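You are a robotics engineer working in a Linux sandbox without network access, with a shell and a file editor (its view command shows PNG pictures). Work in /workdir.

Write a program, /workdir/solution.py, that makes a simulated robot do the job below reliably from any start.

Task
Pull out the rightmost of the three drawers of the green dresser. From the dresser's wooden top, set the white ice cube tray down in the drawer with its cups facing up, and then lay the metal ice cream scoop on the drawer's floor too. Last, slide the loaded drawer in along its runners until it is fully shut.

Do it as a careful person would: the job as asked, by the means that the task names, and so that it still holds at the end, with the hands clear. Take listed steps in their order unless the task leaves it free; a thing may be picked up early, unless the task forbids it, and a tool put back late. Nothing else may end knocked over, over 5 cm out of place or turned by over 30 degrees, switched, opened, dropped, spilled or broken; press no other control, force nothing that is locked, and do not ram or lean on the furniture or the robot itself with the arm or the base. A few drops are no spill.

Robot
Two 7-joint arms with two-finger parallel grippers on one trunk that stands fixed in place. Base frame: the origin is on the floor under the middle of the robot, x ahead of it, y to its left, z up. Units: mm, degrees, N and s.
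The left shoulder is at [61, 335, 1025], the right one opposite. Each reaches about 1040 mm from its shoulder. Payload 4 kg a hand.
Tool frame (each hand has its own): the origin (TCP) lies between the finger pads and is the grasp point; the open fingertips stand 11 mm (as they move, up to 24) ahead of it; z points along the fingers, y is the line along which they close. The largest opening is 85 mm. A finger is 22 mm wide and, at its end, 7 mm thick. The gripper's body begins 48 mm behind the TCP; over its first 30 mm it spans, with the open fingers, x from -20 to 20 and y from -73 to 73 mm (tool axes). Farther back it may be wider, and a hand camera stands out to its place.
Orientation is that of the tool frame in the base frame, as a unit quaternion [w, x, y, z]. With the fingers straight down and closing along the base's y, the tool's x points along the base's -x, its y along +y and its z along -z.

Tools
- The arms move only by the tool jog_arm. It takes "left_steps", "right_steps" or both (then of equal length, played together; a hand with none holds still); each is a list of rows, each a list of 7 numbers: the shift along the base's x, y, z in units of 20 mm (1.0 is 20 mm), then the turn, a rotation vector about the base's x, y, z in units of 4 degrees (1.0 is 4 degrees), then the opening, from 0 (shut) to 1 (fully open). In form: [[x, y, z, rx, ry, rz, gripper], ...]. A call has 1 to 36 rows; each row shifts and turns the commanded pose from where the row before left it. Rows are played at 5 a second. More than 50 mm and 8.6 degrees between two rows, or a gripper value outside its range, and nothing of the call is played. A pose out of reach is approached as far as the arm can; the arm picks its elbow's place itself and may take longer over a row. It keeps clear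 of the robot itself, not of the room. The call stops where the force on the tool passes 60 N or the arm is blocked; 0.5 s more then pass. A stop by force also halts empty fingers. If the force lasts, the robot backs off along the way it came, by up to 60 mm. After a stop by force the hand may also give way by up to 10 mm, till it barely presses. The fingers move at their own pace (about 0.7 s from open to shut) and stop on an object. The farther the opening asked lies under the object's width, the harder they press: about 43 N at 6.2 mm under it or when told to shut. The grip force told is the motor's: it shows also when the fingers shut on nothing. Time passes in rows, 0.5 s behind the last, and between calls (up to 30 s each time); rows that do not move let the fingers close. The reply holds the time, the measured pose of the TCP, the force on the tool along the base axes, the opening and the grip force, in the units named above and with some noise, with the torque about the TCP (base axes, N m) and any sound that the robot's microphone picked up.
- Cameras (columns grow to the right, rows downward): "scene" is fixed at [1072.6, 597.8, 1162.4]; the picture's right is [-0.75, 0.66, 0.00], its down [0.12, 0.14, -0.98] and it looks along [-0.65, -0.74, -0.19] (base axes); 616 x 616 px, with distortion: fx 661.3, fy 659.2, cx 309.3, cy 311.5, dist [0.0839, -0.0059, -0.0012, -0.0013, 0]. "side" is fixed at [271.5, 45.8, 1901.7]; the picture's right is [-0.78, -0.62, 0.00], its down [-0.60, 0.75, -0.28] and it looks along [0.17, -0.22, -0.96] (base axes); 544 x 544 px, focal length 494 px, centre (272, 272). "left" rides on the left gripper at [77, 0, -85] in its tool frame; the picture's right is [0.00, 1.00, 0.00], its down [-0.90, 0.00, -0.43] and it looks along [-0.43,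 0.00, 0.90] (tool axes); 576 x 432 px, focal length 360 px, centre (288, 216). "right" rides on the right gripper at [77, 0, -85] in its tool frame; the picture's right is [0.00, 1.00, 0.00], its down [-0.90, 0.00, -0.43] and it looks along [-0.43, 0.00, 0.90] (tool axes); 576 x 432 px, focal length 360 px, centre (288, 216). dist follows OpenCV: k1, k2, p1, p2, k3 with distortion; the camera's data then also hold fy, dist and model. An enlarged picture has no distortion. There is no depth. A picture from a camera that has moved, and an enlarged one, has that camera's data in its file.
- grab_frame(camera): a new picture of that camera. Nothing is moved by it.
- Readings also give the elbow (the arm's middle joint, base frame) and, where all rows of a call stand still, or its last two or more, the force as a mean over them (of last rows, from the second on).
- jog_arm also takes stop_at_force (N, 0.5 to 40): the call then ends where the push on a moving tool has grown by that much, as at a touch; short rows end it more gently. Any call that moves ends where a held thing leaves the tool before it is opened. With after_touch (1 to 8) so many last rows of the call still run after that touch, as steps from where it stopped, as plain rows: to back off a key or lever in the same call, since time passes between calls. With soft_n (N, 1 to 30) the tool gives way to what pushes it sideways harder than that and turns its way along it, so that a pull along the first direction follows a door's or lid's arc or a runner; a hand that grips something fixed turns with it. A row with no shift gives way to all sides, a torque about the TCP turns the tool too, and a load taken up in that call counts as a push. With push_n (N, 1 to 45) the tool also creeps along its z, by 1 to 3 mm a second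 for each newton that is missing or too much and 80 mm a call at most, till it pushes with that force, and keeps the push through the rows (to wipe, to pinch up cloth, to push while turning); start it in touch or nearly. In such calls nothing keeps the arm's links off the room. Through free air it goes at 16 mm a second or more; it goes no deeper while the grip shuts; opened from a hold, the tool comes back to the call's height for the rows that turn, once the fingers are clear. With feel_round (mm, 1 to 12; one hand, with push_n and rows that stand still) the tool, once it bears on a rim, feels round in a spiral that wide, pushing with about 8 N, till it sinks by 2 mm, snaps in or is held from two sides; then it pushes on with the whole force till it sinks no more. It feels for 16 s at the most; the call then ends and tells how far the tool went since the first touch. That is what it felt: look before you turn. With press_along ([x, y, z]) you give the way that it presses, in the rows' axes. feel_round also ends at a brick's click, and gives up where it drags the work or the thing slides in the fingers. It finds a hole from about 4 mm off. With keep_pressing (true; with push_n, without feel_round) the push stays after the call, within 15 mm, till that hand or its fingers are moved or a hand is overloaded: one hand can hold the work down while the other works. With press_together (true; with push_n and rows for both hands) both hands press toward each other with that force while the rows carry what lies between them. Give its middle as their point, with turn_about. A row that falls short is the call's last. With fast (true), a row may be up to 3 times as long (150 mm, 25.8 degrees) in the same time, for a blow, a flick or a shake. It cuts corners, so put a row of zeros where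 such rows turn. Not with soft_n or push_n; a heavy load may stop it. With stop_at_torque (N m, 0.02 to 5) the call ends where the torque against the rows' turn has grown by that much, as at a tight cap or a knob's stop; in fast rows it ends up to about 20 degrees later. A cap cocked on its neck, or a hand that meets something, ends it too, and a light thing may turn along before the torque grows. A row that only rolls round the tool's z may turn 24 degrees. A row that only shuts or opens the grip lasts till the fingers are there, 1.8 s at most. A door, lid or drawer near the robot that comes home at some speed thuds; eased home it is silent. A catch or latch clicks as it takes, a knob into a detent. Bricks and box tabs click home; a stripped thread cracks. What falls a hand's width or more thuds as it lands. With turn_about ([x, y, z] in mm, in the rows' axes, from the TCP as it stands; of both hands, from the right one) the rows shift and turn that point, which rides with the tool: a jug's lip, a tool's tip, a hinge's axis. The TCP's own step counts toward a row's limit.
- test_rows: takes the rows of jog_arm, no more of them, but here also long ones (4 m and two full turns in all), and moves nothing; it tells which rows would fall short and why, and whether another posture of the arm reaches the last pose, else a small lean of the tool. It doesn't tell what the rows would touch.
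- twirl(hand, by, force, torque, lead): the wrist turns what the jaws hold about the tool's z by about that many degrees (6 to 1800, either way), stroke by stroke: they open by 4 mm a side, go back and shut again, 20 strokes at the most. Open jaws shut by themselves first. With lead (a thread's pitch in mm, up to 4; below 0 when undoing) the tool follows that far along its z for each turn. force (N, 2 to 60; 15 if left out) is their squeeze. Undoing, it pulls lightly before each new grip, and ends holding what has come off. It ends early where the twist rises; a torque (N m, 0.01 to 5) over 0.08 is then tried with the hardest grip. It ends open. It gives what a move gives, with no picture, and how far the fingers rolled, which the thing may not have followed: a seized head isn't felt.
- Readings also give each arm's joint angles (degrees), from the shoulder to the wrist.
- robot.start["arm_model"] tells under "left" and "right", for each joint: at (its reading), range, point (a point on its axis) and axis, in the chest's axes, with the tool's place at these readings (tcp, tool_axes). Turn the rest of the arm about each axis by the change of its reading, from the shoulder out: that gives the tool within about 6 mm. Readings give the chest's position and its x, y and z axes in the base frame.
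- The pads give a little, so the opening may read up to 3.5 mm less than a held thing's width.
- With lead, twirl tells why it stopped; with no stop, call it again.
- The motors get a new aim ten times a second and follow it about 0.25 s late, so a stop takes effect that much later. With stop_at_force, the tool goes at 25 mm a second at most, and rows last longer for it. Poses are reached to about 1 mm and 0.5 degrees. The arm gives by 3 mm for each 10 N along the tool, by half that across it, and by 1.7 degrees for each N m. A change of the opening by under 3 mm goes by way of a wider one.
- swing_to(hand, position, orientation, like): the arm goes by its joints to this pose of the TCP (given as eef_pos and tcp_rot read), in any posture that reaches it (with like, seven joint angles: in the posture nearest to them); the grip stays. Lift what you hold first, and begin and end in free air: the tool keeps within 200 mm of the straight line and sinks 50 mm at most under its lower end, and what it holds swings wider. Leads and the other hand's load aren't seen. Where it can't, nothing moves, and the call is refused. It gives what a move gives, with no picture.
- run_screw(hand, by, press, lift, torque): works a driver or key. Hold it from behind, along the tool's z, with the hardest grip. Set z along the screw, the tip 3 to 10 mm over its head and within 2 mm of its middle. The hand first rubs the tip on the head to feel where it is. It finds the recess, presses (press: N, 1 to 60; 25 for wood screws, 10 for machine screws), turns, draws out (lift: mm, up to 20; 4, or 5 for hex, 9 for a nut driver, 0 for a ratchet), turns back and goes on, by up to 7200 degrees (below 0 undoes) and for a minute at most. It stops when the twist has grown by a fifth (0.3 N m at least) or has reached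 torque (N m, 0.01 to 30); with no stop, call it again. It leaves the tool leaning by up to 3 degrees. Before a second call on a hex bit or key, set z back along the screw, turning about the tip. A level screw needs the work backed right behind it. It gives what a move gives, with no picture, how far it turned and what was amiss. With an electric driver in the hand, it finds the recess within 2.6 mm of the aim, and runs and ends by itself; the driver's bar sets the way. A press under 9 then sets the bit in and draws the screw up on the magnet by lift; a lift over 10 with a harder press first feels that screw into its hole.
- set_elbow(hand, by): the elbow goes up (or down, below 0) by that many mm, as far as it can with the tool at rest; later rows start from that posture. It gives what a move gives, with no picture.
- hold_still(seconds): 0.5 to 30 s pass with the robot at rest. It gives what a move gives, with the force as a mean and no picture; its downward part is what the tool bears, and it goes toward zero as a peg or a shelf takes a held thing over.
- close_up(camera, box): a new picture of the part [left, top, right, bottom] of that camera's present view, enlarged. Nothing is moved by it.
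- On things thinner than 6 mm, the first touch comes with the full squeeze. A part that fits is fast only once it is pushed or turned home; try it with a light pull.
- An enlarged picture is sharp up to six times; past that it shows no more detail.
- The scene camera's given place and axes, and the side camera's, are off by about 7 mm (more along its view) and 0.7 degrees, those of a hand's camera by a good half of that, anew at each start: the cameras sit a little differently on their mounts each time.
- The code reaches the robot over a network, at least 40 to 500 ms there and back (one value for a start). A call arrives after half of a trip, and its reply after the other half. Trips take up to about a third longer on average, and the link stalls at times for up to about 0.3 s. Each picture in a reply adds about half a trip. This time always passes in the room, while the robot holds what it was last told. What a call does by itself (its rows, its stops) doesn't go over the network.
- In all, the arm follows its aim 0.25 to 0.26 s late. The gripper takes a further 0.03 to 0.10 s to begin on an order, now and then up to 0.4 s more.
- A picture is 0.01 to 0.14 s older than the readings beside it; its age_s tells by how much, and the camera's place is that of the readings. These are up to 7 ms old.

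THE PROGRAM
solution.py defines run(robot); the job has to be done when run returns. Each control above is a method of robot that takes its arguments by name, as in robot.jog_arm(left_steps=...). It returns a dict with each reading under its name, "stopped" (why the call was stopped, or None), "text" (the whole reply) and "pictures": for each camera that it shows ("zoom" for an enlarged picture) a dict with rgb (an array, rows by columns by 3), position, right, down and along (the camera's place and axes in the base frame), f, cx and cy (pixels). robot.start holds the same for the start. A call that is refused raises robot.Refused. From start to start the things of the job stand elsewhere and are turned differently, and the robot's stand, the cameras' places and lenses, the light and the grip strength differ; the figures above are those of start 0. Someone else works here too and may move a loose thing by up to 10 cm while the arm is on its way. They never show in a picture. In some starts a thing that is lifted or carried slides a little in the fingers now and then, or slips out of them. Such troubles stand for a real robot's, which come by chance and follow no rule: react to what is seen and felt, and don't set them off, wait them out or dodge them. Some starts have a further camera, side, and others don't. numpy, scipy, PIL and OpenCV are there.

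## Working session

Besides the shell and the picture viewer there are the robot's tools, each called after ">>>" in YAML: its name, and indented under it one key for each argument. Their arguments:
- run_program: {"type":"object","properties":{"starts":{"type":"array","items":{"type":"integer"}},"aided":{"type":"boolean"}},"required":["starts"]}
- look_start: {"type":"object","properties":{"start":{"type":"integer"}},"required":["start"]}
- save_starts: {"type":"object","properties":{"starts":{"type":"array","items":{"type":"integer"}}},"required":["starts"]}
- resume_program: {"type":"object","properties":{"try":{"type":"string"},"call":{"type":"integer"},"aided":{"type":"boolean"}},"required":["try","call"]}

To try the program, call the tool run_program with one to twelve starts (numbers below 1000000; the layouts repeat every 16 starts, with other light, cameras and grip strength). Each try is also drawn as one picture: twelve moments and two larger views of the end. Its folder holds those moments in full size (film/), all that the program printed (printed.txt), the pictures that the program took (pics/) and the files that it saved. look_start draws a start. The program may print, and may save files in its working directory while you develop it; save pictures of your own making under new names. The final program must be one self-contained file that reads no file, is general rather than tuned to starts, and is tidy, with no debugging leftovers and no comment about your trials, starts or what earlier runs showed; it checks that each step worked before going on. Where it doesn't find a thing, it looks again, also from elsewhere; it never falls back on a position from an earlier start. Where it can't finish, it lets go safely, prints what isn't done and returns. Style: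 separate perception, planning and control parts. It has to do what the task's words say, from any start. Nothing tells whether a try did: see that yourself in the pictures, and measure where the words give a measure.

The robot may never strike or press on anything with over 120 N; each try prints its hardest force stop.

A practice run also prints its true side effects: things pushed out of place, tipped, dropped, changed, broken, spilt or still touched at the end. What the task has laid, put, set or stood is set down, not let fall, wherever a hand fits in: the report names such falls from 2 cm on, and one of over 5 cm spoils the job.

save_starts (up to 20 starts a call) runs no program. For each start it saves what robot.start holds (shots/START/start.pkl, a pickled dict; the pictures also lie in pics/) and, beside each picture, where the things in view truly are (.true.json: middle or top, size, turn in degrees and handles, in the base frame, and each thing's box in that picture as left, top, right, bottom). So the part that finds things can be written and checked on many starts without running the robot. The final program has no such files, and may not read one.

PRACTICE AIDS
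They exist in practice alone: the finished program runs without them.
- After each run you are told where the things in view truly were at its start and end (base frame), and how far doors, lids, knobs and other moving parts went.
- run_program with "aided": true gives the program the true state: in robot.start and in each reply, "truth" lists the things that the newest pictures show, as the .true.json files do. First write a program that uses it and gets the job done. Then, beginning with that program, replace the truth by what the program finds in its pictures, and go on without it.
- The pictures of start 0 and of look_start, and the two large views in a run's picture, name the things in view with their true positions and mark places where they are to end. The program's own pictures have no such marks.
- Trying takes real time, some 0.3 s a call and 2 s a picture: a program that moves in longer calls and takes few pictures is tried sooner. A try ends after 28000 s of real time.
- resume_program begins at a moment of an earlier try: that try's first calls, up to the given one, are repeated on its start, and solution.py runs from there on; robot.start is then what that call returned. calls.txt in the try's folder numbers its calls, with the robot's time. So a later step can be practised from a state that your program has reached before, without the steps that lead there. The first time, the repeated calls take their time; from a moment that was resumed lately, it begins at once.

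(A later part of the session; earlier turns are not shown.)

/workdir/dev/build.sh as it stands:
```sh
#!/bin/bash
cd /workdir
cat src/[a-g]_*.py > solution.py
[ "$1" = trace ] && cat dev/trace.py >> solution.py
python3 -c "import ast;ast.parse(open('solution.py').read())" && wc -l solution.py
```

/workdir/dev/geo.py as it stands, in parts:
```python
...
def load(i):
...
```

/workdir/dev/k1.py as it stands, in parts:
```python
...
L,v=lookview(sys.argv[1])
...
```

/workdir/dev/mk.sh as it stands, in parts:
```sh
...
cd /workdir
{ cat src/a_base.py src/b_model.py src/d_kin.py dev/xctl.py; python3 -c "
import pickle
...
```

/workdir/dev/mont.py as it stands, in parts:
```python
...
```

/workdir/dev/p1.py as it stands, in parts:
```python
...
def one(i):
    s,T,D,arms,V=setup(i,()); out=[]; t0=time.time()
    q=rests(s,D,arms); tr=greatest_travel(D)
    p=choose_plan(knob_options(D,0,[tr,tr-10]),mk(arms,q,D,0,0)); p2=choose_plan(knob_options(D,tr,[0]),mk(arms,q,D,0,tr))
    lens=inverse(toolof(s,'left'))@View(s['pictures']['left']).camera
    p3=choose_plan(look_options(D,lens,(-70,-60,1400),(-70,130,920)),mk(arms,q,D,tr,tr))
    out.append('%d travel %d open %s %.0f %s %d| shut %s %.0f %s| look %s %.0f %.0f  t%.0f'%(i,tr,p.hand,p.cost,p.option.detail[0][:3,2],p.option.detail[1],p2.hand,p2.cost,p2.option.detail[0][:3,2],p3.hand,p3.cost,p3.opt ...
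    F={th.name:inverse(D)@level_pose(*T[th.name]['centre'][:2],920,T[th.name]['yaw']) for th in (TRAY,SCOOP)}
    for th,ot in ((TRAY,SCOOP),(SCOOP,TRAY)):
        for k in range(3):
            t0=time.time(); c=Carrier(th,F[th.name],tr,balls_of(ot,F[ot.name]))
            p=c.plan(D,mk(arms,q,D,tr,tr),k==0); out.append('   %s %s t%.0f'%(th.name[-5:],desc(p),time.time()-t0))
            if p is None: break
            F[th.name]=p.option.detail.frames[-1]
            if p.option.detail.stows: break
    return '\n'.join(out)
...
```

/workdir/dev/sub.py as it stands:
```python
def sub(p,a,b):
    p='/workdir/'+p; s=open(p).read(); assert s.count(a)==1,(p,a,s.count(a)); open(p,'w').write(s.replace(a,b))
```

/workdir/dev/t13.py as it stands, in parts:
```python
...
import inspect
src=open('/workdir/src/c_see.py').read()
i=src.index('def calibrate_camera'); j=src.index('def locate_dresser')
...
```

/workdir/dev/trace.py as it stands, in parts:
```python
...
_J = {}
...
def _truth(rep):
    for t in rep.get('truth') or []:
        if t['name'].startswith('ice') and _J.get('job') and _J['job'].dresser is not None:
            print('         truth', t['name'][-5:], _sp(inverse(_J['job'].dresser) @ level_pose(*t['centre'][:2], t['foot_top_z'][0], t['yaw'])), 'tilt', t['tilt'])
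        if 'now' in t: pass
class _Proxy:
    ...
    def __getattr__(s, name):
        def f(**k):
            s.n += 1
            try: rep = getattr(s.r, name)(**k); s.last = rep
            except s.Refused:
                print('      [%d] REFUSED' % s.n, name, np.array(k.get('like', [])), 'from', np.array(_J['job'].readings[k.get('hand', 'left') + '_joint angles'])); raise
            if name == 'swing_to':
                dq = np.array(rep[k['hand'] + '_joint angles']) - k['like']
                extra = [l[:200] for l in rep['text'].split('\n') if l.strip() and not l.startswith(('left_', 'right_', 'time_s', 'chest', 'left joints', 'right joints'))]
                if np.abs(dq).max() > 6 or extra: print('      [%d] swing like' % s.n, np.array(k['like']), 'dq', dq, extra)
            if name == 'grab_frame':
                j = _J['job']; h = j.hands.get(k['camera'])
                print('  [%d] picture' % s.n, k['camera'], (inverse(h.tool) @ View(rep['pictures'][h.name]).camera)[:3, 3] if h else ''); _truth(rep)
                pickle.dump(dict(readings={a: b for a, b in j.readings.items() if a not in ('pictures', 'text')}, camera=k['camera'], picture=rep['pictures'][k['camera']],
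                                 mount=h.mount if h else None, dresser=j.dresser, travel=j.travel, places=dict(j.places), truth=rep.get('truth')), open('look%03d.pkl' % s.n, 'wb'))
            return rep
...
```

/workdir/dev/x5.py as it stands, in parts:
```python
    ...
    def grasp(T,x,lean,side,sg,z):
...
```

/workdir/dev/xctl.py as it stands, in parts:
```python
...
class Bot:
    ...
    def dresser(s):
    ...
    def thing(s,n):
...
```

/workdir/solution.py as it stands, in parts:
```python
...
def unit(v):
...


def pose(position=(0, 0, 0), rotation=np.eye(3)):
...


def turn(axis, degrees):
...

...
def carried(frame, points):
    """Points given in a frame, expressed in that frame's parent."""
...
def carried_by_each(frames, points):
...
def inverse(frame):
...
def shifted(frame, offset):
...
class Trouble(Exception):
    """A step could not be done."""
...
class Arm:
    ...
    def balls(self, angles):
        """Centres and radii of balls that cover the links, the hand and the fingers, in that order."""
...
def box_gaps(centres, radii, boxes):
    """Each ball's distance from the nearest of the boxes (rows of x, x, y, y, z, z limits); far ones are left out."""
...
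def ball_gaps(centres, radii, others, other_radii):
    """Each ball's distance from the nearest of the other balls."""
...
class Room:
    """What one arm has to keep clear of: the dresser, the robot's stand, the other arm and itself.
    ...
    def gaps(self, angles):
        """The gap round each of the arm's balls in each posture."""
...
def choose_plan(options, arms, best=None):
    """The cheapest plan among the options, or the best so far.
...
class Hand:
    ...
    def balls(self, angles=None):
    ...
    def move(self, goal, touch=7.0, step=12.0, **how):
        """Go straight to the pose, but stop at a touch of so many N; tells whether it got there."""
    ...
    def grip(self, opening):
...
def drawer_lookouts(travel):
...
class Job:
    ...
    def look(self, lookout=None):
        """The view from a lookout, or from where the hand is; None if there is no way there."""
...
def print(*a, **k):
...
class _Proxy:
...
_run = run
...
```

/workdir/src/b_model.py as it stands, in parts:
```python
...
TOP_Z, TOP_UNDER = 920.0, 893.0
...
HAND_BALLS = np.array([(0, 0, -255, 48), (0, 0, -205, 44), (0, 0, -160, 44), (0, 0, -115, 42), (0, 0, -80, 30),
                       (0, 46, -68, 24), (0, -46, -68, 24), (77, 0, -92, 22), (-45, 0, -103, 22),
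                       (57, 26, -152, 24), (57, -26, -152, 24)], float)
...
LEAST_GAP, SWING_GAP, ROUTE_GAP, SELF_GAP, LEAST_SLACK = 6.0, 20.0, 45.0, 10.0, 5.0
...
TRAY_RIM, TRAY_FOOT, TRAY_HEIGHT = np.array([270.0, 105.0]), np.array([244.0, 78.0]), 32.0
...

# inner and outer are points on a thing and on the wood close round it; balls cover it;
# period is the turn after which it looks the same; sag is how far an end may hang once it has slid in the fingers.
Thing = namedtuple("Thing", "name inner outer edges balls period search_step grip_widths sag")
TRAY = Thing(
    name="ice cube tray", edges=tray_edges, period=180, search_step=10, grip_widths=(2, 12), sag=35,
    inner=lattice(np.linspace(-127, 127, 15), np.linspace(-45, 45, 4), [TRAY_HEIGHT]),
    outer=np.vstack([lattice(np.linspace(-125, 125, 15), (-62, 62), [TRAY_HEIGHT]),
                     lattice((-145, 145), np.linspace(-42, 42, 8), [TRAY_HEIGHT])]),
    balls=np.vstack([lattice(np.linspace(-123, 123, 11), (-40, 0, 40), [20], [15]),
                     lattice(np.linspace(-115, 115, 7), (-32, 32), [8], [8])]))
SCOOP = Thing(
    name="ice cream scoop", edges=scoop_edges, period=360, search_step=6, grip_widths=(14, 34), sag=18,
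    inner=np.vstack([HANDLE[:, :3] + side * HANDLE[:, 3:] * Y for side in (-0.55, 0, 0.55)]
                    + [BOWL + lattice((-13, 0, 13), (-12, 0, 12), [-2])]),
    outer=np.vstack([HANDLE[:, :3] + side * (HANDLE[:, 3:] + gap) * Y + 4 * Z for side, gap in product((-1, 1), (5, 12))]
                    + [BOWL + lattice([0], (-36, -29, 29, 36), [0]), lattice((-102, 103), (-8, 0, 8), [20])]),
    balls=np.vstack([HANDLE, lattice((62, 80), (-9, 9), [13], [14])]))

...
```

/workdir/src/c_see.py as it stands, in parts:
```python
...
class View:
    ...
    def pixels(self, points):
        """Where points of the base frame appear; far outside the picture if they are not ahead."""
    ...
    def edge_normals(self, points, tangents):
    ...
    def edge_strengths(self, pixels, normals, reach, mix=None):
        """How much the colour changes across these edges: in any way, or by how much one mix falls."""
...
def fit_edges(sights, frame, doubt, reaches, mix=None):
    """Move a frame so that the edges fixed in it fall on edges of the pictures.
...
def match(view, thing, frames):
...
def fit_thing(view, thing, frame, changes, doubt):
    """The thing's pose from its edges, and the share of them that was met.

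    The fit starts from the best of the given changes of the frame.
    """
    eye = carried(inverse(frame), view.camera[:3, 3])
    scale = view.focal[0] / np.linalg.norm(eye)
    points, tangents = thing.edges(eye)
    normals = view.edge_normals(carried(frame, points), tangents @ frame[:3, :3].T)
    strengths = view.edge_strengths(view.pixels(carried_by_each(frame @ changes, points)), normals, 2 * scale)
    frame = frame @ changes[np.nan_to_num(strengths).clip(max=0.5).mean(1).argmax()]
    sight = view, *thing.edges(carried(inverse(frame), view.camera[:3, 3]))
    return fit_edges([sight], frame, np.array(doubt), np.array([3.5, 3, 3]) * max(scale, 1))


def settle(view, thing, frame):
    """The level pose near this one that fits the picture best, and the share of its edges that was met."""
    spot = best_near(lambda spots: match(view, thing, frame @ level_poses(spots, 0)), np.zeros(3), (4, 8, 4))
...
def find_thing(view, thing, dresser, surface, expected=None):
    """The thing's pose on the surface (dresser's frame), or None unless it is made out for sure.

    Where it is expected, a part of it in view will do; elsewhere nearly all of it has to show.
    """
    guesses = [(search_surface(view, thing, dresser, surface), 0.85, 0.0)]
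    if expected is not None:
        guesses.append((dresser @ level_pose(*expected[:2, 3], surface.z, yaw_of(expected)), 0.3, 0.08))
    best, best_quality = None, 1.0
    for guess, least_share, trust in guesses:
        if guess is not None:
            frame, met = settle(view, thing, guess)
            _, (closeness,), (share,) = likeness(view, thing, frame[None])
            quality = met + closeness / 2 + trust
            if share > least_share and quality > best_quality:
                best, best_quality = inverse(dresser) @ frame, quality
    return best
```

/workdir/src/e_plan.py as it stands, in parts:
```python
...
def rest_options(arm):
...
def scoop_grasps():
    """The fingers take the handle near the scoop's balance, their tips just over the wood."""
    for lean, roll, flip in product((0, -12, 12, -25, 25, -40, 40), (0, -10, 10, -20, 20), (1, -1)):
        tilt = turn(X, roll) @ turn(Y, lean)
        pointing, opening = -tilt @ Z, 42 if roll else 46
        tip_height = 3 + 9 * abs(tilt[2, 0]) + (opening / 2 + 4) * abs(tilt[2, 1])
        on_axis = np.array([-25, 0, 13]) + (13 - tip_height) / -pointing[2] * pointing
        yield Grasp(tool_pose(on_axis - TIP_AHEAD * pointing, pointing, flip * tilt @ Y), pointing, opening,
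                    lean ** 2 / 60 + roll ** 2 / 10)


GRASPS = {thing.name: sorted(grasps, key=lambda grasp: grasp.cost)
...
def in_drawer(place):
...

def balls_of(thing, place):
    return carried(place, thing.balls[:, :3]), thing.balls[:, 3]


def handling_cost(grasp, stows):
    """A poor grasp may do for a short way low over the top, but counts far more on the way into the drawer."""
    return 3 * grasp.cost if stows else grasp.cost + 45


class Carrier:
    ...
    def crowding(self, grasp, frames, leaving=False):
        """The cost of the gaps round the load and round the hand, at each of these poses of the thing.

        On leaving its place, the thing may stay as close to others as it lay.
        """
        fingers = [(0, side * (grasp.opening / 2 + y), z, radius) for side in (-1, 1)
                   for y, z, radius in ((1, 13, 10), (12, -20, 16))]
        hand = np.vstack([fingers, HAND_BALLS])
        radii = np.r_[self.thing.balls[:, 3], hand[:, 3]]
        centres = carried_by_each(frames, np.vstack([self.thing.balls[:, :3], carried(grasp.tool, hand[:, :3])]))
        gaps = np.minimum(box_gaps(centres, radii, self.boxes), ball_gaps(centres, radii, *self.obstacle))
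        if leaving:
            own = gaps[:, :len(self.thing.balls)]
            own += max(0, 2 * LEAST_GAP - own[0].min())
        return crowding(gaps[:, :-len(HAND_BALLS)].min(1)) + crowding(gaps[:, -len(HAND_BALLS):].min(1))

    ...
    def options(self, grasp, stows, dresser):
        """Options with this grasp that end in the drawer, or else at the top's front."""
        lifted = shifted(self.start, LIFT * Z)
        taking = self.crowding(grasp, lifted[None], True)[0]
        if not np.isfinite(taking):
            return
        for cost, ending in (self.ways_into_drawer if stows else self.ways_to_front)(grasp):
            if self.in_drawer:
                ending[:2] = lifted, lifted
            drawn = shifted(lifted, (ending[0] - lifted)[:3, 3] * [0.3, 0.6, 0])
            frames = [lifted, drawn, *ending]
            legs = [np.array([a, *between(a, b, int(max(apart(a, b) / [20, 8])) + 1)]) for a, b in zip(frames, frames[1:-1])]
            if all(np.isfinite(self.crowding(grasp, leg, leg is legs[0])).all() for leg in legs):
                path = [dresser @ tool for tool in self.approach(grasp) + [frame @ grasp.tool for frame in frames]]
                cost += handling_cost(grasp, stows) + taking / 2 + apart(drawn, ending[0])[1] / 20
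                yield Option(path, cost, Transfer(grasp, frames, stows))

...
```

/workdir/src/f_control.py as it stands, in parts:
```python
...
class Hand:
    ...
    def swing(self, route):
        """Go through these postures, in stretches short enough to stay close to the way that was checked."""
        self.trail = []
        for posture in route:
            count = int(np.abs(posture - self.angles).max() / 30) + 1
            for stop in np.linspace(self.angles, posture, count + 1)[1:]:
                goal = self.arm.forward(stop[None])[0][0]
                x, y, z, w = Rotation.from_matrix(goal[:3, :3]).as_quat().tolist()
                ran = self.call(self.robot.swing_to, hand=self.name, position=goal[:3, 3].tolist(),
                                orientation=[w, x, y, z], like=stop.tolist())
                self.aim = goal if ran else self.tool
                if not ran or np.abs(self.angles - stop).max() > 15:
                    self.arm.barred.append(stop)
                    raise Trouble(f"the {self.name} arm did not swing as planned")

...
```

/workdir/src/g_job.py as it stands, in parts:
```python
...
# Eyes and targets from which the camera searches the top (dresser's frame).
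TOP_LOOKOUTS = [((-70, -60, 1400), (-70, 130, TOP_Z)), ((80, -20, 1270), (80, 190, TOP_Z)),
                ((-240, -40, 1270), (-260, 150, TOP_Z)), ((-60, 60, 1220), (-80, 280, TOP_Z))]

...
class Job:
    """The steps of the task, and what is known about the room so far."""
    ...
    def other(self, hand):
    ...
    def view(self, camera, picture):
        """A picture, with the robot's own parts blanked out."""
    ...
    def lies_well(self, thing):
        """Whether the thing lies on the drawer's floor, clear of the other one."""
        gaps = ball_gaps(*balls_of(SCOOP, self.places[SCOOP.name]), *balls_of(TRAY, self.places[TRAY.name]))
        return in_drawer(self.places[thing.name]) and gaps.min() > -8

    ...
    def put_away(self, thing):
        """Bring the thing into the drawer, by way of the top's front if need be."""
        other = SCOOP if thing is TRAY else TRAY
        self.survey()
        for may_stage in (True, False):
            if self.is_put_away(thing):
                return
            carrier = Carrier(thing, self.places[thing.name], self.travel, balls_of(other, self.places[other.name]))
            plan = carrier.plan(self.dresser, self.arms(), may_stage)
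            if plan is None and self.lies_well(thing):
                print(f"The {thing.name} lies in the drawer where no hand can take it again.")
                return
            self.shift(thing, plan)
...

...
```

View /tmp/k.png

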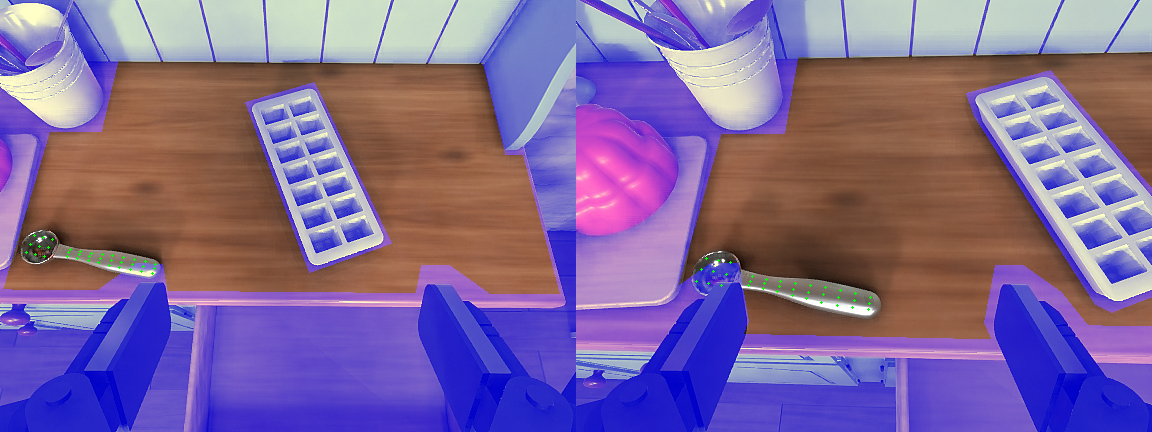

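```bash
cd /workdir/dev; python3 - <<'E'
from sub import sub
sub('src/c_see.py','''    """The thing's pose from its edges, and the share of them that was met.

    The fit starts from the best of the given changes of the frame.
    """
    eye = carried(inverse(frame), view.camera[:3, 3])
    scale = view.focal[0] / np.linalg.norm(eye)
    points, tangents = thing.edges(eye)
    normals = view.edge_normals(carried(frame, points), tangents @ frame[:3, :3].T)
    strengths = view.edge_strengths(view.pixels(carried_by_each(frame @ changes, points)), normals, 2 * scale)
    frame = frame @ changes[np.nan_to_num(strengths).clip(max=0.5).mean(1).argmax()]
    sight = view, *thing.edges(carried(inverse(frame), view.camera[:3, 3]))
    return fit_edges([sight], frame, np.array(doubt), np.array([3.5, 3, 3]) * max(scale, 1))
''','''    """The thing's pose from its edges, and the share of them that was met.

    The fit is tried from the best of the given changes of the frame, and from the frame itself.
    """
    def fit(start):
        sight = view, *thing.edges(carried(inverse(start), view.camera[:3, 3]))
        return fit_edges([sight], start, np.array(doubt), np.array([3.5, 3, 3]) * max(scale, 1))

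    eye = carried(inverse(frame), view.camera[:3, 3])
    scale = view.focal[0] / np.linalg.norm(eye)
    points, tangents = thing.edges(eye)
    normals = view.edge_normals(carried(frame, points), tangents @ frame[:3, :3].T)
    strengths = view.edge_strengths(view.pixels(carried_by_each(frame @ changes, points)), normals, 2 * scale)
    best = changes[np.nan_to_num(strengths).clip(max=0.5).mean(1).argmax()]
    return max(fit(frame @ best), fit(frame), key=lambda fitted: fitted[1])
''')
sub('src/c_see.py','surface), 0.85, 0.0)]','surface), 0.78, 0.0)]')
sub('src/g_job.py','''TOP_LOOKOUTS = [((-70, -60, 1400), (-70, 130, TOP_Z)), ((80, -20, 1270), (80, 190, TOP_Z)),
                ((-240, -40, 1270), (-260, 150, TOP_Z)), ((-60, 60, 1220), (-80, 280, TOP_Z))]''','''TOP_LOOKOUTS = [((-70, -60, 1400), (-70, 90, TOP_Z)), ((-240, -40, 1270), (-290, 80, TOP_Z)),
                ((80, -20, 1270), (100, 130, TOP_Z)), ((-60, 60, 1220), (-80, 280, TOP_Z))]''')
sub('src/b_model.py','''# inner and outer are points on a thing and on the wood close round it; balls cover it;''','''# inner and outer are points on a thing and on the wood close round it; balls cover it, and so do boxes;''')
sub('src/b_model.py','edges balls period','edges balls boxes period')
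sub('src/b_model.py','''(-32, 32), [8], [8])]))''','''(-32, 32), [8], [8])]),
    boxes=[(-135, 135, -52.5, 52.5, 0, TRAY_HEIGHT)])''')
sub('src/b_model.py','''(-9, 9), [13], [14])]))''','''(-9, 9), [13], [14])]),
    boxes=[(-95, 47, -12, 12, 0, 26), (47, 95, -23, 23, 0, 27)])''')
sub('src/e_plan.py','''def balls_of(thing, place):
    return carried(place, thing.balls[:, :3]), thing.balls[:, 3]
''','''def thing_gaps(centres, radii, thing, place):
    """Each ball's distance from a thing that lies at this place."""
    return box_gaps(carried(inverse(place), centres), radii, thing.boxes)
''')
sub('src/e_plan.py','ball_gaps(centres, radii, *self.obstacle))','thing_gaps(centres, radii, *self.obstacle))')
sub('src/e_plan.py','''        fingers = [(0, side * (grasp.opening / 2 + y), z, radius) for side in (-1, 1)
                   for y, z, radius in ((1, 13, 10), (12, -20, 16))]
        hand = np.vstack([fingers, HAND_BALLS])
''','''        hand = hand_balls(grasp.opening)
''')
sub('src/e_plan.py','''def handling_cost(''','''def hand_balls(opening):
    """Balls (tool's frame) that cover the fingers at a small opening, and then the hand."""
    fingers = [(0, side * (opening / 2 + y), z, radius) for side in (-1, 1)
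               for y, z, radius in ((1, 13, 10), (3, -3, 11), (12, -20, 16))]
    return np.vstack([fingers, HAND_BALLS])


def handling_cost(''')
sub('src/e_plan.py','''        taking = self.crowding(grasp, lifted[None], True)[0]
''','''        hand = hand_balls(grasp.opening)
        room = thing_gaps(carried(self.start @ grasp.tool, hand[:, :3]), hand[:, 3], *self.obstacle).min()
        taking = self.crowding(grasp, lifted[None], True)[0] + crowding(room + LEAST_GAP)
''')
sub('src/e_plan.py','''    """The fingers take the handle near the scoop's balance, their tips just over the wood."""
    for lean, roll, flip in product((0, -12, 12, -25, 25, -40, 40), (0, -10, 10, -20, 20), (1, -1)):
        tilt = turn(X, roll) @ turn(Y, lean)
        pointing, opening = -tilt @ Z, 42 if roll else 46
''','''    """The fingers take the handle near the scoop's balance, their tips just over the wood.

    Where there is little room, they open less and may take it elsewhere.
    """
    roomy = product([(-25, 44, 0)], (0, -12, 12, -25, 25, -40, 40), (0, -10, 10, -20, 20))
    tight = product([(-25, 35, 25), (-50, 35, 30), (-75, 34, 36), (5, 30, 30), (30, 28, 36)], (0, -25, 25), (0, -12, 12))
    for ((along, opening, cost), lean, roll), flip in product([*roomy, *tight], (1, -1)):
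        tilt = turn(X, roll) @ turn(Y, lean)
        pointing = -tilt @ Z
''')
sub('src/e_plan.py','np.array([-25, 0, 13])','np.array([along, 0, 13])')
sub('src/e_plan.py','lean ** 2 / 60 + roll','cost + lean ** 2 / 60 + roll')
sub('src/g_job.py','balls_of(other, self.places[other.name]))','(other, self.places[other.name]))')
sub('src/g_job.py','''        gaps = ball_gaps(*balls_of(SCOOP, self.places[SCOOP.name]), *balls_of(TRAY, self.places[TRAY.name]))
        return in_drawer(self.places[thing.name]) and gaps.min() > -8''','''        scoop = carried(self.places[SCOOP.name], SCOOP.balls[:, :3])
        return in_drawer(self.places[thing.name]) and thing_gaps(scoop, 0, TRAY, self.places[TRAY.name]).min() > 0''')
sub('dev/p1.py','balls_of(ot,F[ot.name])','(ot,F[ot.name])')
E
cat > mkresume.py <<'E'
# mkresume.py run look active stowed... : solution.py for resume_program
import sys,pickle,os,base64
run,n,active=sys.argv[1:4]; d='/workdir/runs/'+run
L=pickle.load(open(d+'/look%03d.pkl'%int(n),'rb')); M=pickle.load(open(d+'/model.pkl','rb'))
S=dict(model=M,dresser=L['dresser'].tolist(),travel=float(L['travel']),places={k:v.tolist() for k,v in L['places'].items()},active=active,stowed=[{'t':'ice cube tray','s':'ice cream scoop'}[c] for c in sys.argv[4:]])
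os.system('/workdir/dev/build.sh trace')
open('/workdir/solution.py','a').write('''
import base64
_S=pickle.loads(base64.b64decode(%r))
def _ready(job):
    job.dresser=np.array(_S['dresser']); job.travel=_S['travel']; job.places={k:np.array(v) for k,v in _S['places'].items()}; job.stowed=set(_S['stowed'])
    job.active=job.hands[_S['active']]; o=job.other(job.active); o.rest=o.angles
    room=Room(job.active.arm,job.dresser,job.travel,o.balls()); job.active.rest=choose_plan(rest_options(job.active.arm),{job.active.name:(job.active.angles,room,room)}).route[-1]
Job.get_ready=_ready; Job.open_drawer=lambda j:None
def run(robot):
    p=_Proxy(robot); p.start=dict(robot.start); p.start.update(_S['model'])
    p.start['pictures']={h:robot.grab_frame(camera=h)['pictures'][h] for h in ('left','right')}
    pickle.dump(_S['model'],open('model.pkl','wb'))
    try: _run(p)
    except Exception: print('CRASH', traceback.format_exc())
'''%base64.b64encode(pickle.dumps(S)))
E
ls ../runs/017_start15/look1[01]*; sed -n 115,119p ../runs/017_start15/calls.txt | cut -c1-150; python3 mkresume.py 017_start15 118 right t
```

```text
../runs/017_start15/look106.pkl
../runs/017_start15/look108.pkl
../runs/017_start15/look118.pkl
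115 311.0 s jog_arm
116 312.8 s jog_arm
117 314.2 s jog_arm
118 314.6 s grab_frame
119 318.4 s swing_to
1462 solution.py
```

>>> resume_program:
  try: "017_start15"
  call: 117
  aided: true

```text
start 15: the program ran to its end; ended at 459 s after 59 calls; force stops 0; side effects: ice cream scoop was dropped, not set down; picture: runs/018_start15/film.png
truly, at the start (base frame, mm): right dresser drawer middle [688.0, -179.0, 736.0], slid to 0.0 (shut 0.0, open 280.0); ice cube tray middle [720.0, -348.0, 936.0], turned 56.0 degrees; ice cream scoop middle [678.0, -117.0, 933.0], turned -177.0 degrees; honey jar middle [739.0, -385.0, 1307.0], turned -135.0 degrees; lid middle [739.0, -385.0, 1351.0], turned -135.0 degrees
truly, at the end (base frame, mm): right dresser drawer middle [688.0, -179.0, 736.0], slid to 0.0 (shut 0.0, open 280.0); ice cube tray middle [707.0, -277.0, 704.0], turned 45.0 degrees; ice cream scoop middle [779.0, -181.0, 730.0], turned 16.0 degrees
truly, parts that move: right dresser drawer slides from 0 (shut) to 280 (open) mm: 0 at the start, 0 to 267.3 on the way, 0 at the end; right dresser door turns from 0 (shut) to 100 (open) degrees: 0 at the start, 0 to 0 on the way, 0 at the end; middle dresser drawer slides from 0 (shut) to 280 (open) mm: 0 at the start, 0 to 0 on the way, 0 at the end; middle dresser door turns from 0 (shut) to 100 (open) degrees: 0 at the start, 0 to 0 on the way, 0 at the end
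Trouble: the left arm did not swing as planned
The ice cream scoop lies in the drawer where no hand can take it again.
The job is done.
```

```bash
cd /workdir/runs; grep -v "picture" 018_start15/trace.txt | cut -c1-170 | head -80
```

```text
         truth  tray [  55.4  -69.   688.  -179.2] tilt 0
         truth scoop [-63.5 -85.5 704.  150.8] tilt 167
         settle  tray [-112.1  -76.3  688.     4.6] met 0.37 close 0.58 share 0.53
         settle  tray [ 54.7 -68.  688.    0.4] met 0.85 close 0.83 share 0.13
      spot  tray z688 -> None
  [4] t317 r [ 529.3   58.6 1199.9] F[ 0.1 -0.4  0.4] w85.3  swing x2 dq 0.8
      [6] swing like [ 40.7   0.1  33.7 106.7 -14.9  54.5  34.7] dq [-17.    0.4 -17.3  -0.4   0.1   0.   -0.2] []
Trouble: the left arm did not swing as planned
         truth  tray [  55.4  -69.   688.  -179.2] tilt 0
         truth scoop [-63.5 -85.5 704.  150.8] tilt 167
         settle  tray [ 57.6 -68.8 688.    0.6] met 0.92 close 0.91 share 0.93
         settle  tray [ 57.5 -68.8 688.    0.6] met 0.93 close 0.91 share 0.93
      spot  tray z688 -> [ 57.5 -68.8 688.    0.6]
         truth  tray [  55.4  -69.   688.  -179.2] tilt 0
         truth scoop [-63.5 -85.5 704.  150.8] tilt 167
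         settle scoop [ 123.2 -133.1  688.   175.4] met 0.68 close 0.70 share 0.83
         settle scoop [-54.  -36.  688.  -42.7] met 0.10 close -0.16 share 0.11
      spot scoop z688 -> [ 123.2 -133.1  688.   175.4]
      PLAN left cost 78 DRAWER g13 tcp[ 18. -22.] lean[0. 0.] closing x entry[ 57.5 -68.8 730.    0.6] goal[ 55.  -36.9 688.    0. ]
  [13] t337 l [ 74.9 -91.2 960.9] F[0.1 0.4 0. ] w85.3  swing x1 dq 1.7
  [14] t343 l [ 75.7 -90.9 831.6] F[-0.6  0.  -0.3] w85.3  move ok off[0.7 0.3]
         truth  tray [  55.4  -69.   688.  -179.2] tilt 0
         truth scoop [-63.5 -85.5 704.  150.8] tilt 167
         settle  tray [ 54.1 -70.4 688.    0.5] met 0.91 close 0.91 share 0.95
         settle  tray [ 54.1 -70.4 688.    0.5] met 0.91 close 0.91 share 0.95
      spot  tray z688 -> [ 54.1 -70.4 688.    0.5]
  [16] t349 l [ 72.4 -92.4 755.7] F[-0.3 -0.7 -0.1] w19.4  move ok off[0.9 0.3]
         truth  tray [  55.4  -69.   688.  -179.2] tilt 0
         truth scoop [-63.5 -85.5 704.  150.8] tilt 167
         settle  tray [ 54.  -70.2 688.    0.5] met 0.84 close 0.91 share 0.43
         settle  tray [ 54.1 -70.2 688.    0.5] met 0.84 close 0.91 share 0.43
      spot  tray z688 -> [ 54.1 -70.2 688.    0.5]
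  [18] t352 l [ 72.2 -92.3 755.9] F[-1.3  0.4 -0.2] w19.4  move ok off[1.  0.3]
  [19] t355 l [ 71.2 -93.1 720.8] F[-0.8 -0.4 -0.3] w19.4  move ok off[1.1 0.3]
  [20] t357 l [ 71.5 -92.9 721.1] F[-0.1  0.6  0.3] w4.7  grip 0
  [21] t359 l [ 71.8 -92.6 763.6] F[-0.4  0.1 -2.5] w4.7  move ok off[0.7 0.1]
  [22] t360 l [ 75.5 -90.5 763.2] F[ 0.4  1.1 -2.1] w4.7  move ok off[0.5 0.2]
  [22] t360 l [ 75.5 -90.5 763.2] F[ 0.4  1.1 -2.1] w4.7  move ok off[0.5 0.2]
  [22] t360 l [ 75.5 -90.5 763.2] F[ 0.4  1.1 -2.1] w4.7  move ok off[0.5 0.2]
  [23] t363 l [ 71.9 -59.9 763.2] F[-0.4  0.2 -1.2] w4.7  move ok off[1.  0.2]
  [24] t366 l [ 72.6 -59.2 721.2] F[ 0.  -0.4 -0.1] w4.7 stopped in row 13 (left hand): the force on the tool changed by as much as was asked; the commanded pose now lies
  [24] t366 l [ 72.6 -59.2 721.2] F[ 0.  -0.4 -0.1] w4.7 stopped in row 13 (left hand): the force on the tool changed by as much as was asked; the commanded pose now lies
  [25] t367 l [ 72.7 -59.4 721.2] F[ 0.5 -0.2 -0.7] w20.3  grip 20
  [26] t370 l [ 72.7 -59.1 757.9] F[-0.3  0.4  0.1] w20.3  move ok off[0.7 0.6]
  [27] t371 l [ 72.8 -59.4 763.6] F[-0.1 -0.1 -0.1] w20.3  move ok off[0.7 0.3]
  [28] t373 l [ 75.4 -90.  763.3] F[-0.5  0.2 -0.2] w20.3  move ok off[0.9 0.4]
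  [29] t374 l [ 71.9 -91.3 764.2] F[-0.2  0.6 -1.1] w20.3  move ok off[1.6 0.5]
  [30] t377 l [ 74.8 -90.1 831.4] F[ 0.  -0.6  0.4] w20.3  move ok off[1.  0.6]
  [31] t383 l [ 75.  -90.2 960.6] F[ 0.1  0.  -0.3] w20.3  move ok off[0.8 0.5]
  [32] t387 l [  75.   -91.2 1042.4] F[ 0.7  0.8 -0.6] w20.3  move ok off[1.5 0.4]
  [33] t389 l [  74.7  -91.  1041.7] F[ 0.2  0.1 -0.1] w84.8  grip 85
         truth  tray [ 54.8 -34.3 688.  179.8] tilt 0
         truth scoop [-64.1 -50.9 704.  150.8] tilt 167
         settle  tray [ 53.  -36.6 688.   -0.1] met 0.92 close 0.89 share 1.00
         settle  tray [ 53.  -36.6 688.   -0.1] met 0.93 close 0.89 share 1.00
      spot  tray z688 -> [ 53.  -36.6 688.   -0.1]
      PLAN none (cpu 2)
The ice cream scoop lies in the drawer where no hand can take it again.
  [42] t413 l [ -51.6 -322.5  774.3] F[ 0.   0.4 -0.3] w84.8  swing x3 dq 1.0
         truth  tray [ 54.8 -34.3 688.  179.8] tilt 0
         truth scoop [-64.1 -50.9 704.  150.8] tilt 167
      knob [  -2.6 -268.3  758. ]
  [44] t416 l [ -29.9 -297.7  765.7] F[ 0.   0.5 -0.4] w84.8  move ok off[1.1 0.1]
  [45] t418 l [  -3.1 -268.3  758.8] F[ 0.5 -0.1  0. ] w84.8  move ok off[0.9 0.1]
  [46] t420 l [  -2.9 -268.4  760.2] F[ 0.1 -1.3  2.1] w43.2  grip 0
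  [47] t431 l [ -1.7 -17.4 760.1] F[-2.5  3.5  4.3] w43.2  move ok off[2.6 0.5]
  [48] t437 l [ -1.3   0.1 760.1] F[-0.3 -1.9  2.2] w43.2 stopped in row 26 (left hand): the force on the tool changed by as much as was asked; the commanded pose now lie
  [49] t438 l [ -1.4  -0.2 759.1] F[-1.2  0.7  0. ] w84.8  grip 85
  [50] t442 l [-54.  -53.1 772.8] F[ 0.3 -0.2  0.1] w84.8  move ok off[1.2 0.1]
         truth  tray [ 55.7 233.  688.  179.8] tilt 0
         truth scoop [-63.2 216.4 704.  150.8] tilt 167
      knob [ -1.9  -1.4 757.6]
  [57] t459 l [-165.5 -631.1 1200. ] F[-0.5 -0.7 -0.7] w84.8  swing x2 dq 2.7
The job is done.
```

View /workdir/runs/018_start15/film.png

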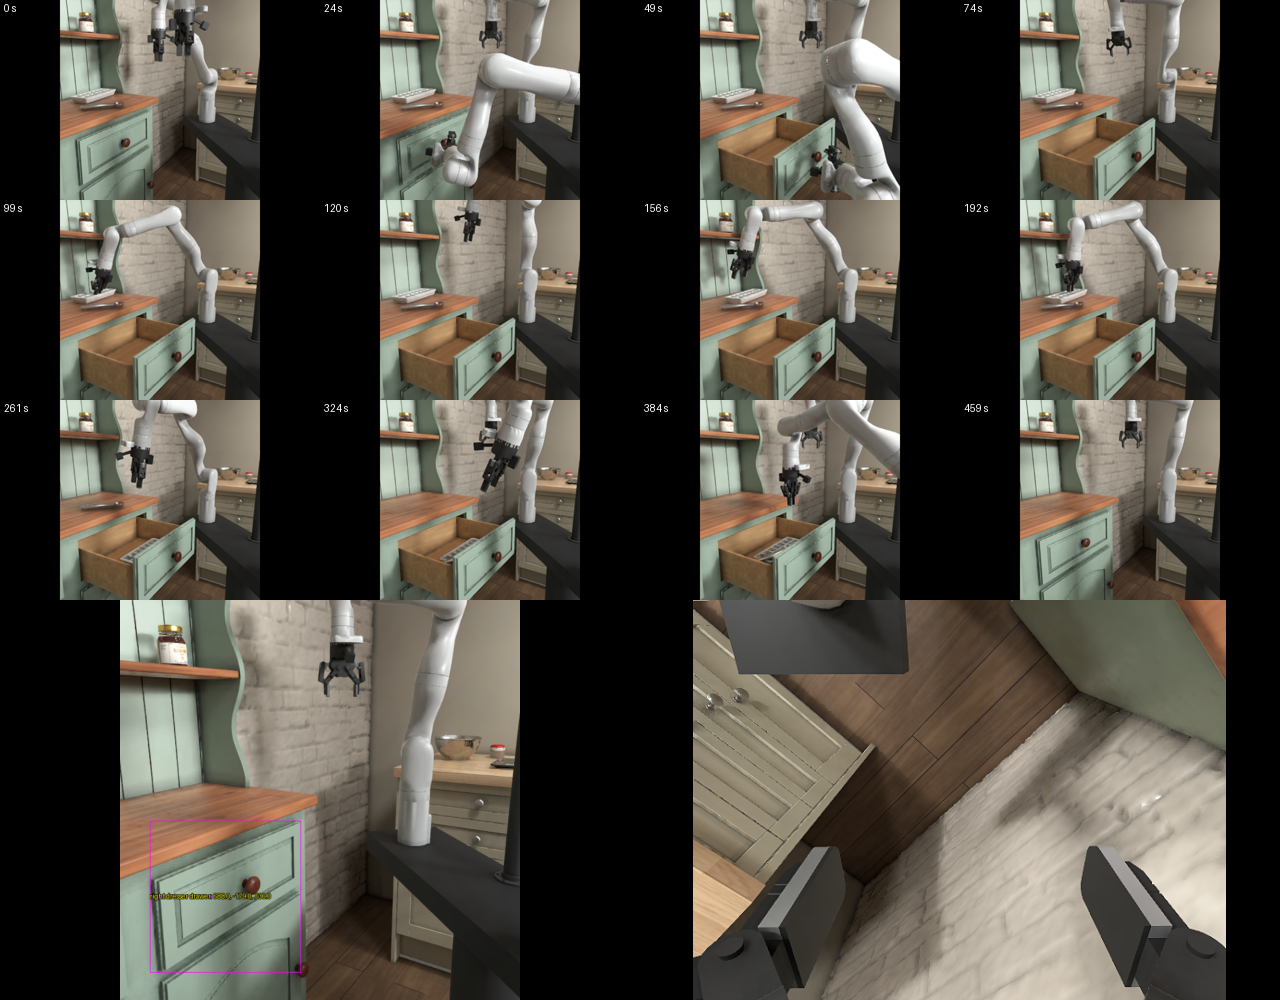

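```bash
cd /workdir/runs; python3 - <<'E'
import glob,re,numpy as np
for f in sorted(glob.glob('01[1237]_*/trace.txt')):
    L=open(f).read().split('\n'); out=[]; P=None
    for i,l in enumerate(L):
        m=re.match(r'\s+\[\d+\] t(\d+) . \[([^\]]*)\] F\[[^\]]*\] w([\d.]+)',l)
        if not m: continue
        t,p,w=float(m[1]),np.array(m[2].split(),float),float(m[3])
        if l.endswith('grip 0'): P=p if 2<w<34 else None; d=0; t0=t; kind='T' if w<12 else 'S'; continue
        if P is not None:
            d+=np.linalg.norm(p-P); P=p
            if w<1.5:
                nx=[x for x in L[i:i+14] if 'truth' in x and ('tray' in x)==(kind=='T')]
                out.append('%s:SLIP(d%.0f t%.0f y%.0f %s)'%(kind,d,t-t0,p[1],nx[0][nx[0].index('tilt'):] if nx else '')); P=None
            elif ' grip ' in l: out.append('%s:%.0f'%(kind,d)); P=None
    print(f[:-10],*out)
E
```

```text
013_start10 T:684 S:333 S:99 S:SLIP(d68 t10 y81 tilt 1) S:93 S:92 S:89 S:90 S:95 S:91 S:94 S:43 S:90 S:92 S:92 S:97
013_start11 T:241 T:533 S:378 S:618
013_start12
013_start13 T:81 T:674 S:400 S:581
013_start14 T:SLIP(d42 t3 y167 tilt 0) T:1177 T:621 S:713 S:376 S:567
013_start15 T:716
013_start4 T:248 T:505 S:SLIP(d88 t6 y195 tilt 13) S:SLIP(d41 t3 y227 tilt 13) S:SLIP(d95 t5 y173 tilt 1) S:279 S:43 S:582
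013_start7 T:SLIP(d41 t2 y190 tilt 0) T:646
013_start8 T:254 T:530 S:345 S:571
013_start9 T:286 T:530 S:377 S:563
017_start10 T:SLIP(d115 t7 y137 tilt 0) T:622 S:332 S:578
017_start12 T:SLIP(d42 t2 y302 tilt 0) T:330 T:529 S:516
017_start15 T:SLIP(d42 t3 y263 tilt 0) T:670 S:SLIP(d179 t9 y-22 tilt 0)
017_start16 T:678 S:568
017_start17 T:252 T:533 S:592
017_start18 T:149 T:570 S:253 S:528
017_start19 T:655 S:440 S:578
017_start7 T:632 S:619
```

```bash
cd /workdir/dev; ls ../runs/018_start15/look*|tr '\n' ' '; cat > raw.py <<'E'
from lib import *
# raw.py run/n ... : raw pictures
out=[]
for f in sys.argv[1:]:
    r,n=f.split('/'); L=pickle.load(open(glob.glob(f'/workdir/runs/{r}/look{int(n):03d}.pkl')[0],'rb'))
    im=np.ascontiguousarray(L['picture']['rgb'][...,2::-1]).copy(); cv2.putText(im,f,(5,20),0,.6,(0,255,255),1); out.append(im)
while len(out)%2: out.append(out[0]*0)
cv2.imwrite('/tmp/k.png',np.vstack([np.hstack(out[i:i+2]) for i in range(0,len(out),2)]))
E
python3 raw.py 018_start15/8 018_start15/15 017_start15/126 017_start15/130; python3 -c "
import pickle;L=pickle.load(open('../runs/018_start15/look008.pkl','rb'));print([t for t in L['truth'] if 'scoop' in t['name']])"
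```

```text
../runs/018_start15/look001.pkl ../runs/018_start15/look007.pkl ../runs/018_start15/look008.pkl ../runs/018_start15/look015.pkl ../runs/018_start15/look017.pkl ../runs/018_start15/look034.pkl ../runs/018_start15/look043.pkl ../runs/018_start15/look051.pkl [{'name': 'ice cream scoop', 'centre': [565.0, 32.0, 730.0], 'size': [190.0, 48.0, 26.0], 'yaw': 16.0, 'tilt': 167, 'foot_top_z': [704.0, 755.0], 'handles': [[524.0, 20.0, 733.0]]}]
```

View /tmp/k.png

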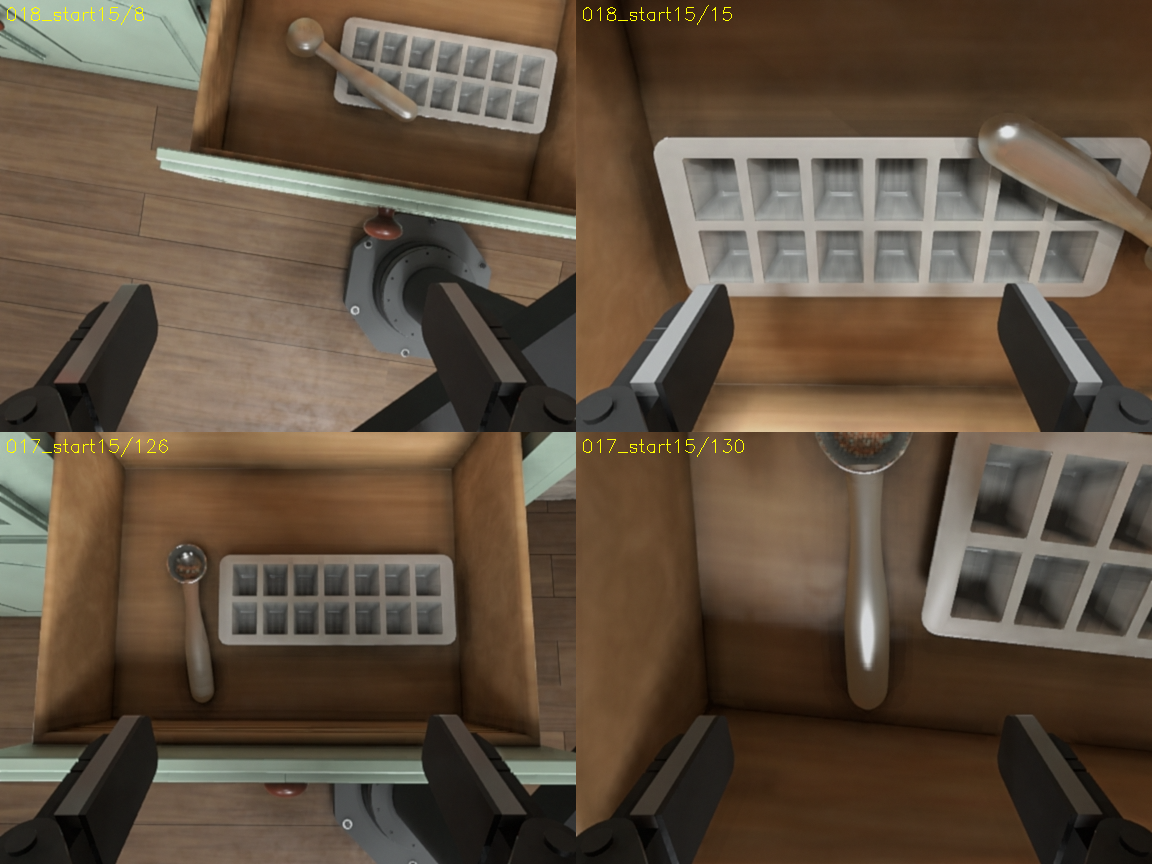

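```bash
cd /workdir/dev; cat > drop.py <<'E'

# ---- practice harness: drop the scoop in the drawer, look, take it again
_R = np.random.default_rng(int(abs(time.time()) * 10) % 100000); _DROPS = [%(n)d]; _USE_TRUTH = %(truth)d
_carry = Job.carry
def _drop_carry(job, hand, thing, grasp, frames):
    if thing is SCOOP and _DROPS[0] > 0 and in_drawer(frames[-1]):
        _DROPS[0] -= 1
        if in_drawer(frames[0]):
            hand.move(job.dresser @ frames[0] @ grasp.tool); hand.move(job.dresser @ frames[-2] @ grasp.tool)
            hand.move(shifted(hand.aim, 60 * Z))
        else:
            for f in frames[:3]: hand.move(job.dresser @ f @ grasp.tool)
        hand.move(shifted(hand.aim, job.dresser[:3, 0] * _R.uniform(0, 130)))
        hand.grip(60); hand.robot.hold_still(seconds=2)
        job.places[thing.name] = inverse(job.dresser) @ hand.tool @ inverse(grasp.tool); _J['dropped'] = 1
        raise Trouble('DROP')
    return _carry(job, hand, thing, grasp, frames)
Job.carry = _drop_carry
def _true_place(job):
    for t in job.robot.last.get('truth') or []:
        if 'scoop' in t['name']:
            c, h = np.array(t['centre']), np.array(t['handles'][0])
            f = pose(c, turn(Z, t['yaw']) @ turn(Y, -np.degrees(np.arcsin(unit(c - h)[2])))) @ pose(-13 * Z)
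            return inverse(job.dresser) @ f
_spot = Job.spot
def _truth_spot(job, view, thing, surface):
    if thing is SCOOP and surface.z < 800 and view is not None:
        if _J.pop('dropped', 0):
            for l in drawer_lookouts(job.travel)[::-1]: job.look(l)
        f = _true_place(job)
        if f is None: return False
        job.places[thing.name] = f; return True
    return _spot(job, view, thing, surface)
if _USE_TRUTH: Job.spot = _truth_spot
E
cat > mkdrop.sh <<'E'
#!/bin/bash
/workdir/dev/build.sh trace; python3 -c "
print(open('/workdir/dev/drop.py').read().replace('%(n)d','$1').replace('%(truth)d','$2'))" >> /workdir/solution.py
E
chmod +x mkdrop.sh; python3 - <<'E'
from sub import sub
sub('dev/trace.py',"'tilt', t['tilt'])","'tilt', t['tilt'], 'z', t['centre'][2], *([] if not t.get('handles') else ['hz', t['handles'][0][2]]))")
E
./mkdrop.sh 6 1; grep -n "swing like" ../runs/017*/trace.txt | cut -c1-170
```

```text
1462 solution.py
../runs/017_start10/trace.txt:80:      [54] swing like [-13.8   0.2 -11.9  80.9 -11.2  98.1  40.5] dq [ 9.8 -0.2  9.6  0.1  0.1 -0.  -0.4] []
../runs/017_start10/trace.txt:115:      [68] swing like [-3.9 -0.3 -8.1 97.   7.5 92.1 17.7] dq [-6.4  0.2 -6.2 -0.1  0.1 -0.   0.1] []
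../runs/017_start12/trace.txt:2:      [3] swing like [116.   -9.6 108.1  85.8  11.6  98.4 143.2] dq [-2.9 -2.4 -6.4 -0.1  2.2  0.7 -3.4] []
../runs/017_start12/trace.txt:3:      [4] swing like [108.6   0.5 131.7  86.    3.5 100.8 143.2] dq [-9.4  0.2 -9.4 -0.  -0.2  0.2  0.1] []
../runs/017_start12/trace.txt:4:      [5] swing like [101.3  10.5 155.2  86.3  -4.5 103.2 143.3] dq [-7.1  0.9 -4.8  0.1 -1.2  0.3  2. ] []
../runs/017_start12/trace.txt:99:      [67] swing like [ 2.4 -3.   8.4 80.7  5.  86.3  2. ] dq [-11.1   0.1  -9.9  -0.1  -1.2  -0.2   1.1] []
../runs/017_start15/trace.txt:2:      [4] swing like [109.7  -2.7 128.8  87.2   6.4 101.4 139.4] dq [-7.6 -0.2 -8.4  0.   0.4  0.1 -0.6] []
../runs/017_start15/trace.txt:3:      [5] swing like [101.3  10.5 155.3  86.3  -4.5 103.3 143.3] dq [-6.8  0.9 -4.7  0.  -1.2  0.3  1.9] []
../runs/017_start15/trace.txt:72:      [50] swing like [14.6  1.3 20.9 76.1 -9.7 80.8 30.4] dq [-6.   0.1 -6.4 -0.2  0.3  0.1 -0.4] []
../runs/017_start15/trace.txt:124:      [75] swing like [-11.2   3.7 -10.7  75.9  -9.6  99.9 -61.1] dq [ 7.6 -0.2  8.3  0.2 -0.7  0.1  0.6] []
../runs/017_start15/trace.txt:196:      [123] swing like [ 41.1   0.1  34.  106.6 -15.   54.5  34.6] dq [-12.4   0.5 -12.7  -0.6   0.2   0.2  -0.4] []
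../runs/017_start16/trace.txt:2:      [4] swing like [ 101.3   10.5  155.2   86.3   -4.5  103.2 -156.8] dq [-9.2  1.5 -6.   0.2 -1.8  0.4  3.3] []
../runs/017_start16/trace.txt:34:      [27] swing like [  82.9   13.1  136.1   83.9   -7.9  103.3 -124.5] dq [-7.1  2.2 -2.9  0.2 -2.4  0.7  3.7] []
../runs/017_start18/trace.txt:2:      [3] swing like [128.6 -10.  105.4  81.7  15.2 107.  141.4] dq [-3.2 -2.7 -7.3  0.1  2.1  0.8 -4. ] []
../runs/017_start18/trace.txt:3:      [4] swing like [123.5   1.7 122.5  85.3   8.2 112.4 143.6] dq [-9.2  1.2 -7.5  0.  -1.  -0.   1.7] []
../runs/017_start18/trace.txt:4:      [5] swing like [107.8   6.7 135.1  85.8   1.3 107.8 144.3] dq [-6.6  0.9 -4.9  0.  -0.8  0.2  1.6] []
../runs/017_start18/trace.txt:5:      [6] swing like [101.3  10.5 155.3  86.3  -4.5 103.2 143.3] dq [-6.3  0.8 -4.4  0.  -1.1  0.4  1.7] []
../runs/017_start19/trace.txt:2:      [4] swing like [-18.4  -1.8  -4.3  82.6   4.5 100.2 154.8] dq [-12.    0.4 -11.5  -0.4  -0.1   0.    0.4] []
../runs/017_start19/trace.txt:83:      [50] swing like [ -17.5   51.3 -127.1   71.7 -100.1  -89.   153.3] dq [-3.4 -3.7  5.7 -0.1 -6.8  5.7  1.7] []
../runs/017_start19/trace.txt:96:      [56] swing like [-18.8  37.7 -75.4  91.1 -48.7 -14.1  80. ] dq [ 0.5 -1.3  2.2  0.2  5.1  1.2 -6.7] []
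../runs/017_start19/trace.txt:136:      [77] swing like [ -17.5   51.3 -127.1   71.7 -100.1  -89.   153.3] dq [-3.4 -3.6  5.6 -0.4 -6.9  5.6  1.9] []
../runs/017_start7/trace.txt:2:      [4] swing like [104.2  -0.3 126.2  83.3   4.2 105.4 143.5] dq [-7.6  0.2 -7.6  0.1 -0.2  0.1  0.2] []
../runs/017_start7/trace.txt:33:      [27] swing like [ 2.4 -2.9  8.3 80.3  5.1 86.6  2.1] dq [-10.    0.2  -9.1  -0.1  -0.8  -0.1   0.5] []
```

```bash
cd /workdir/dev; python3 - <<'E'
from sub import sub
sub('src/f_control.py','''                if not ran or np.abs(self.angles - stop).max() > 15:''','''                astray = np.abs(self.angles - stop).max() > 45 or np.abs(self.balls()[0] - self.balls(stop)[0]).max() > 50
                if astray or not ran:''')
sub('dev/trace.py','np.abs(dq).max() > 6 or extra','np.abs(dq).max() > 14 or extra')
E
./mkdrop.sh 6 1
```

```text
1463 solution.py
```

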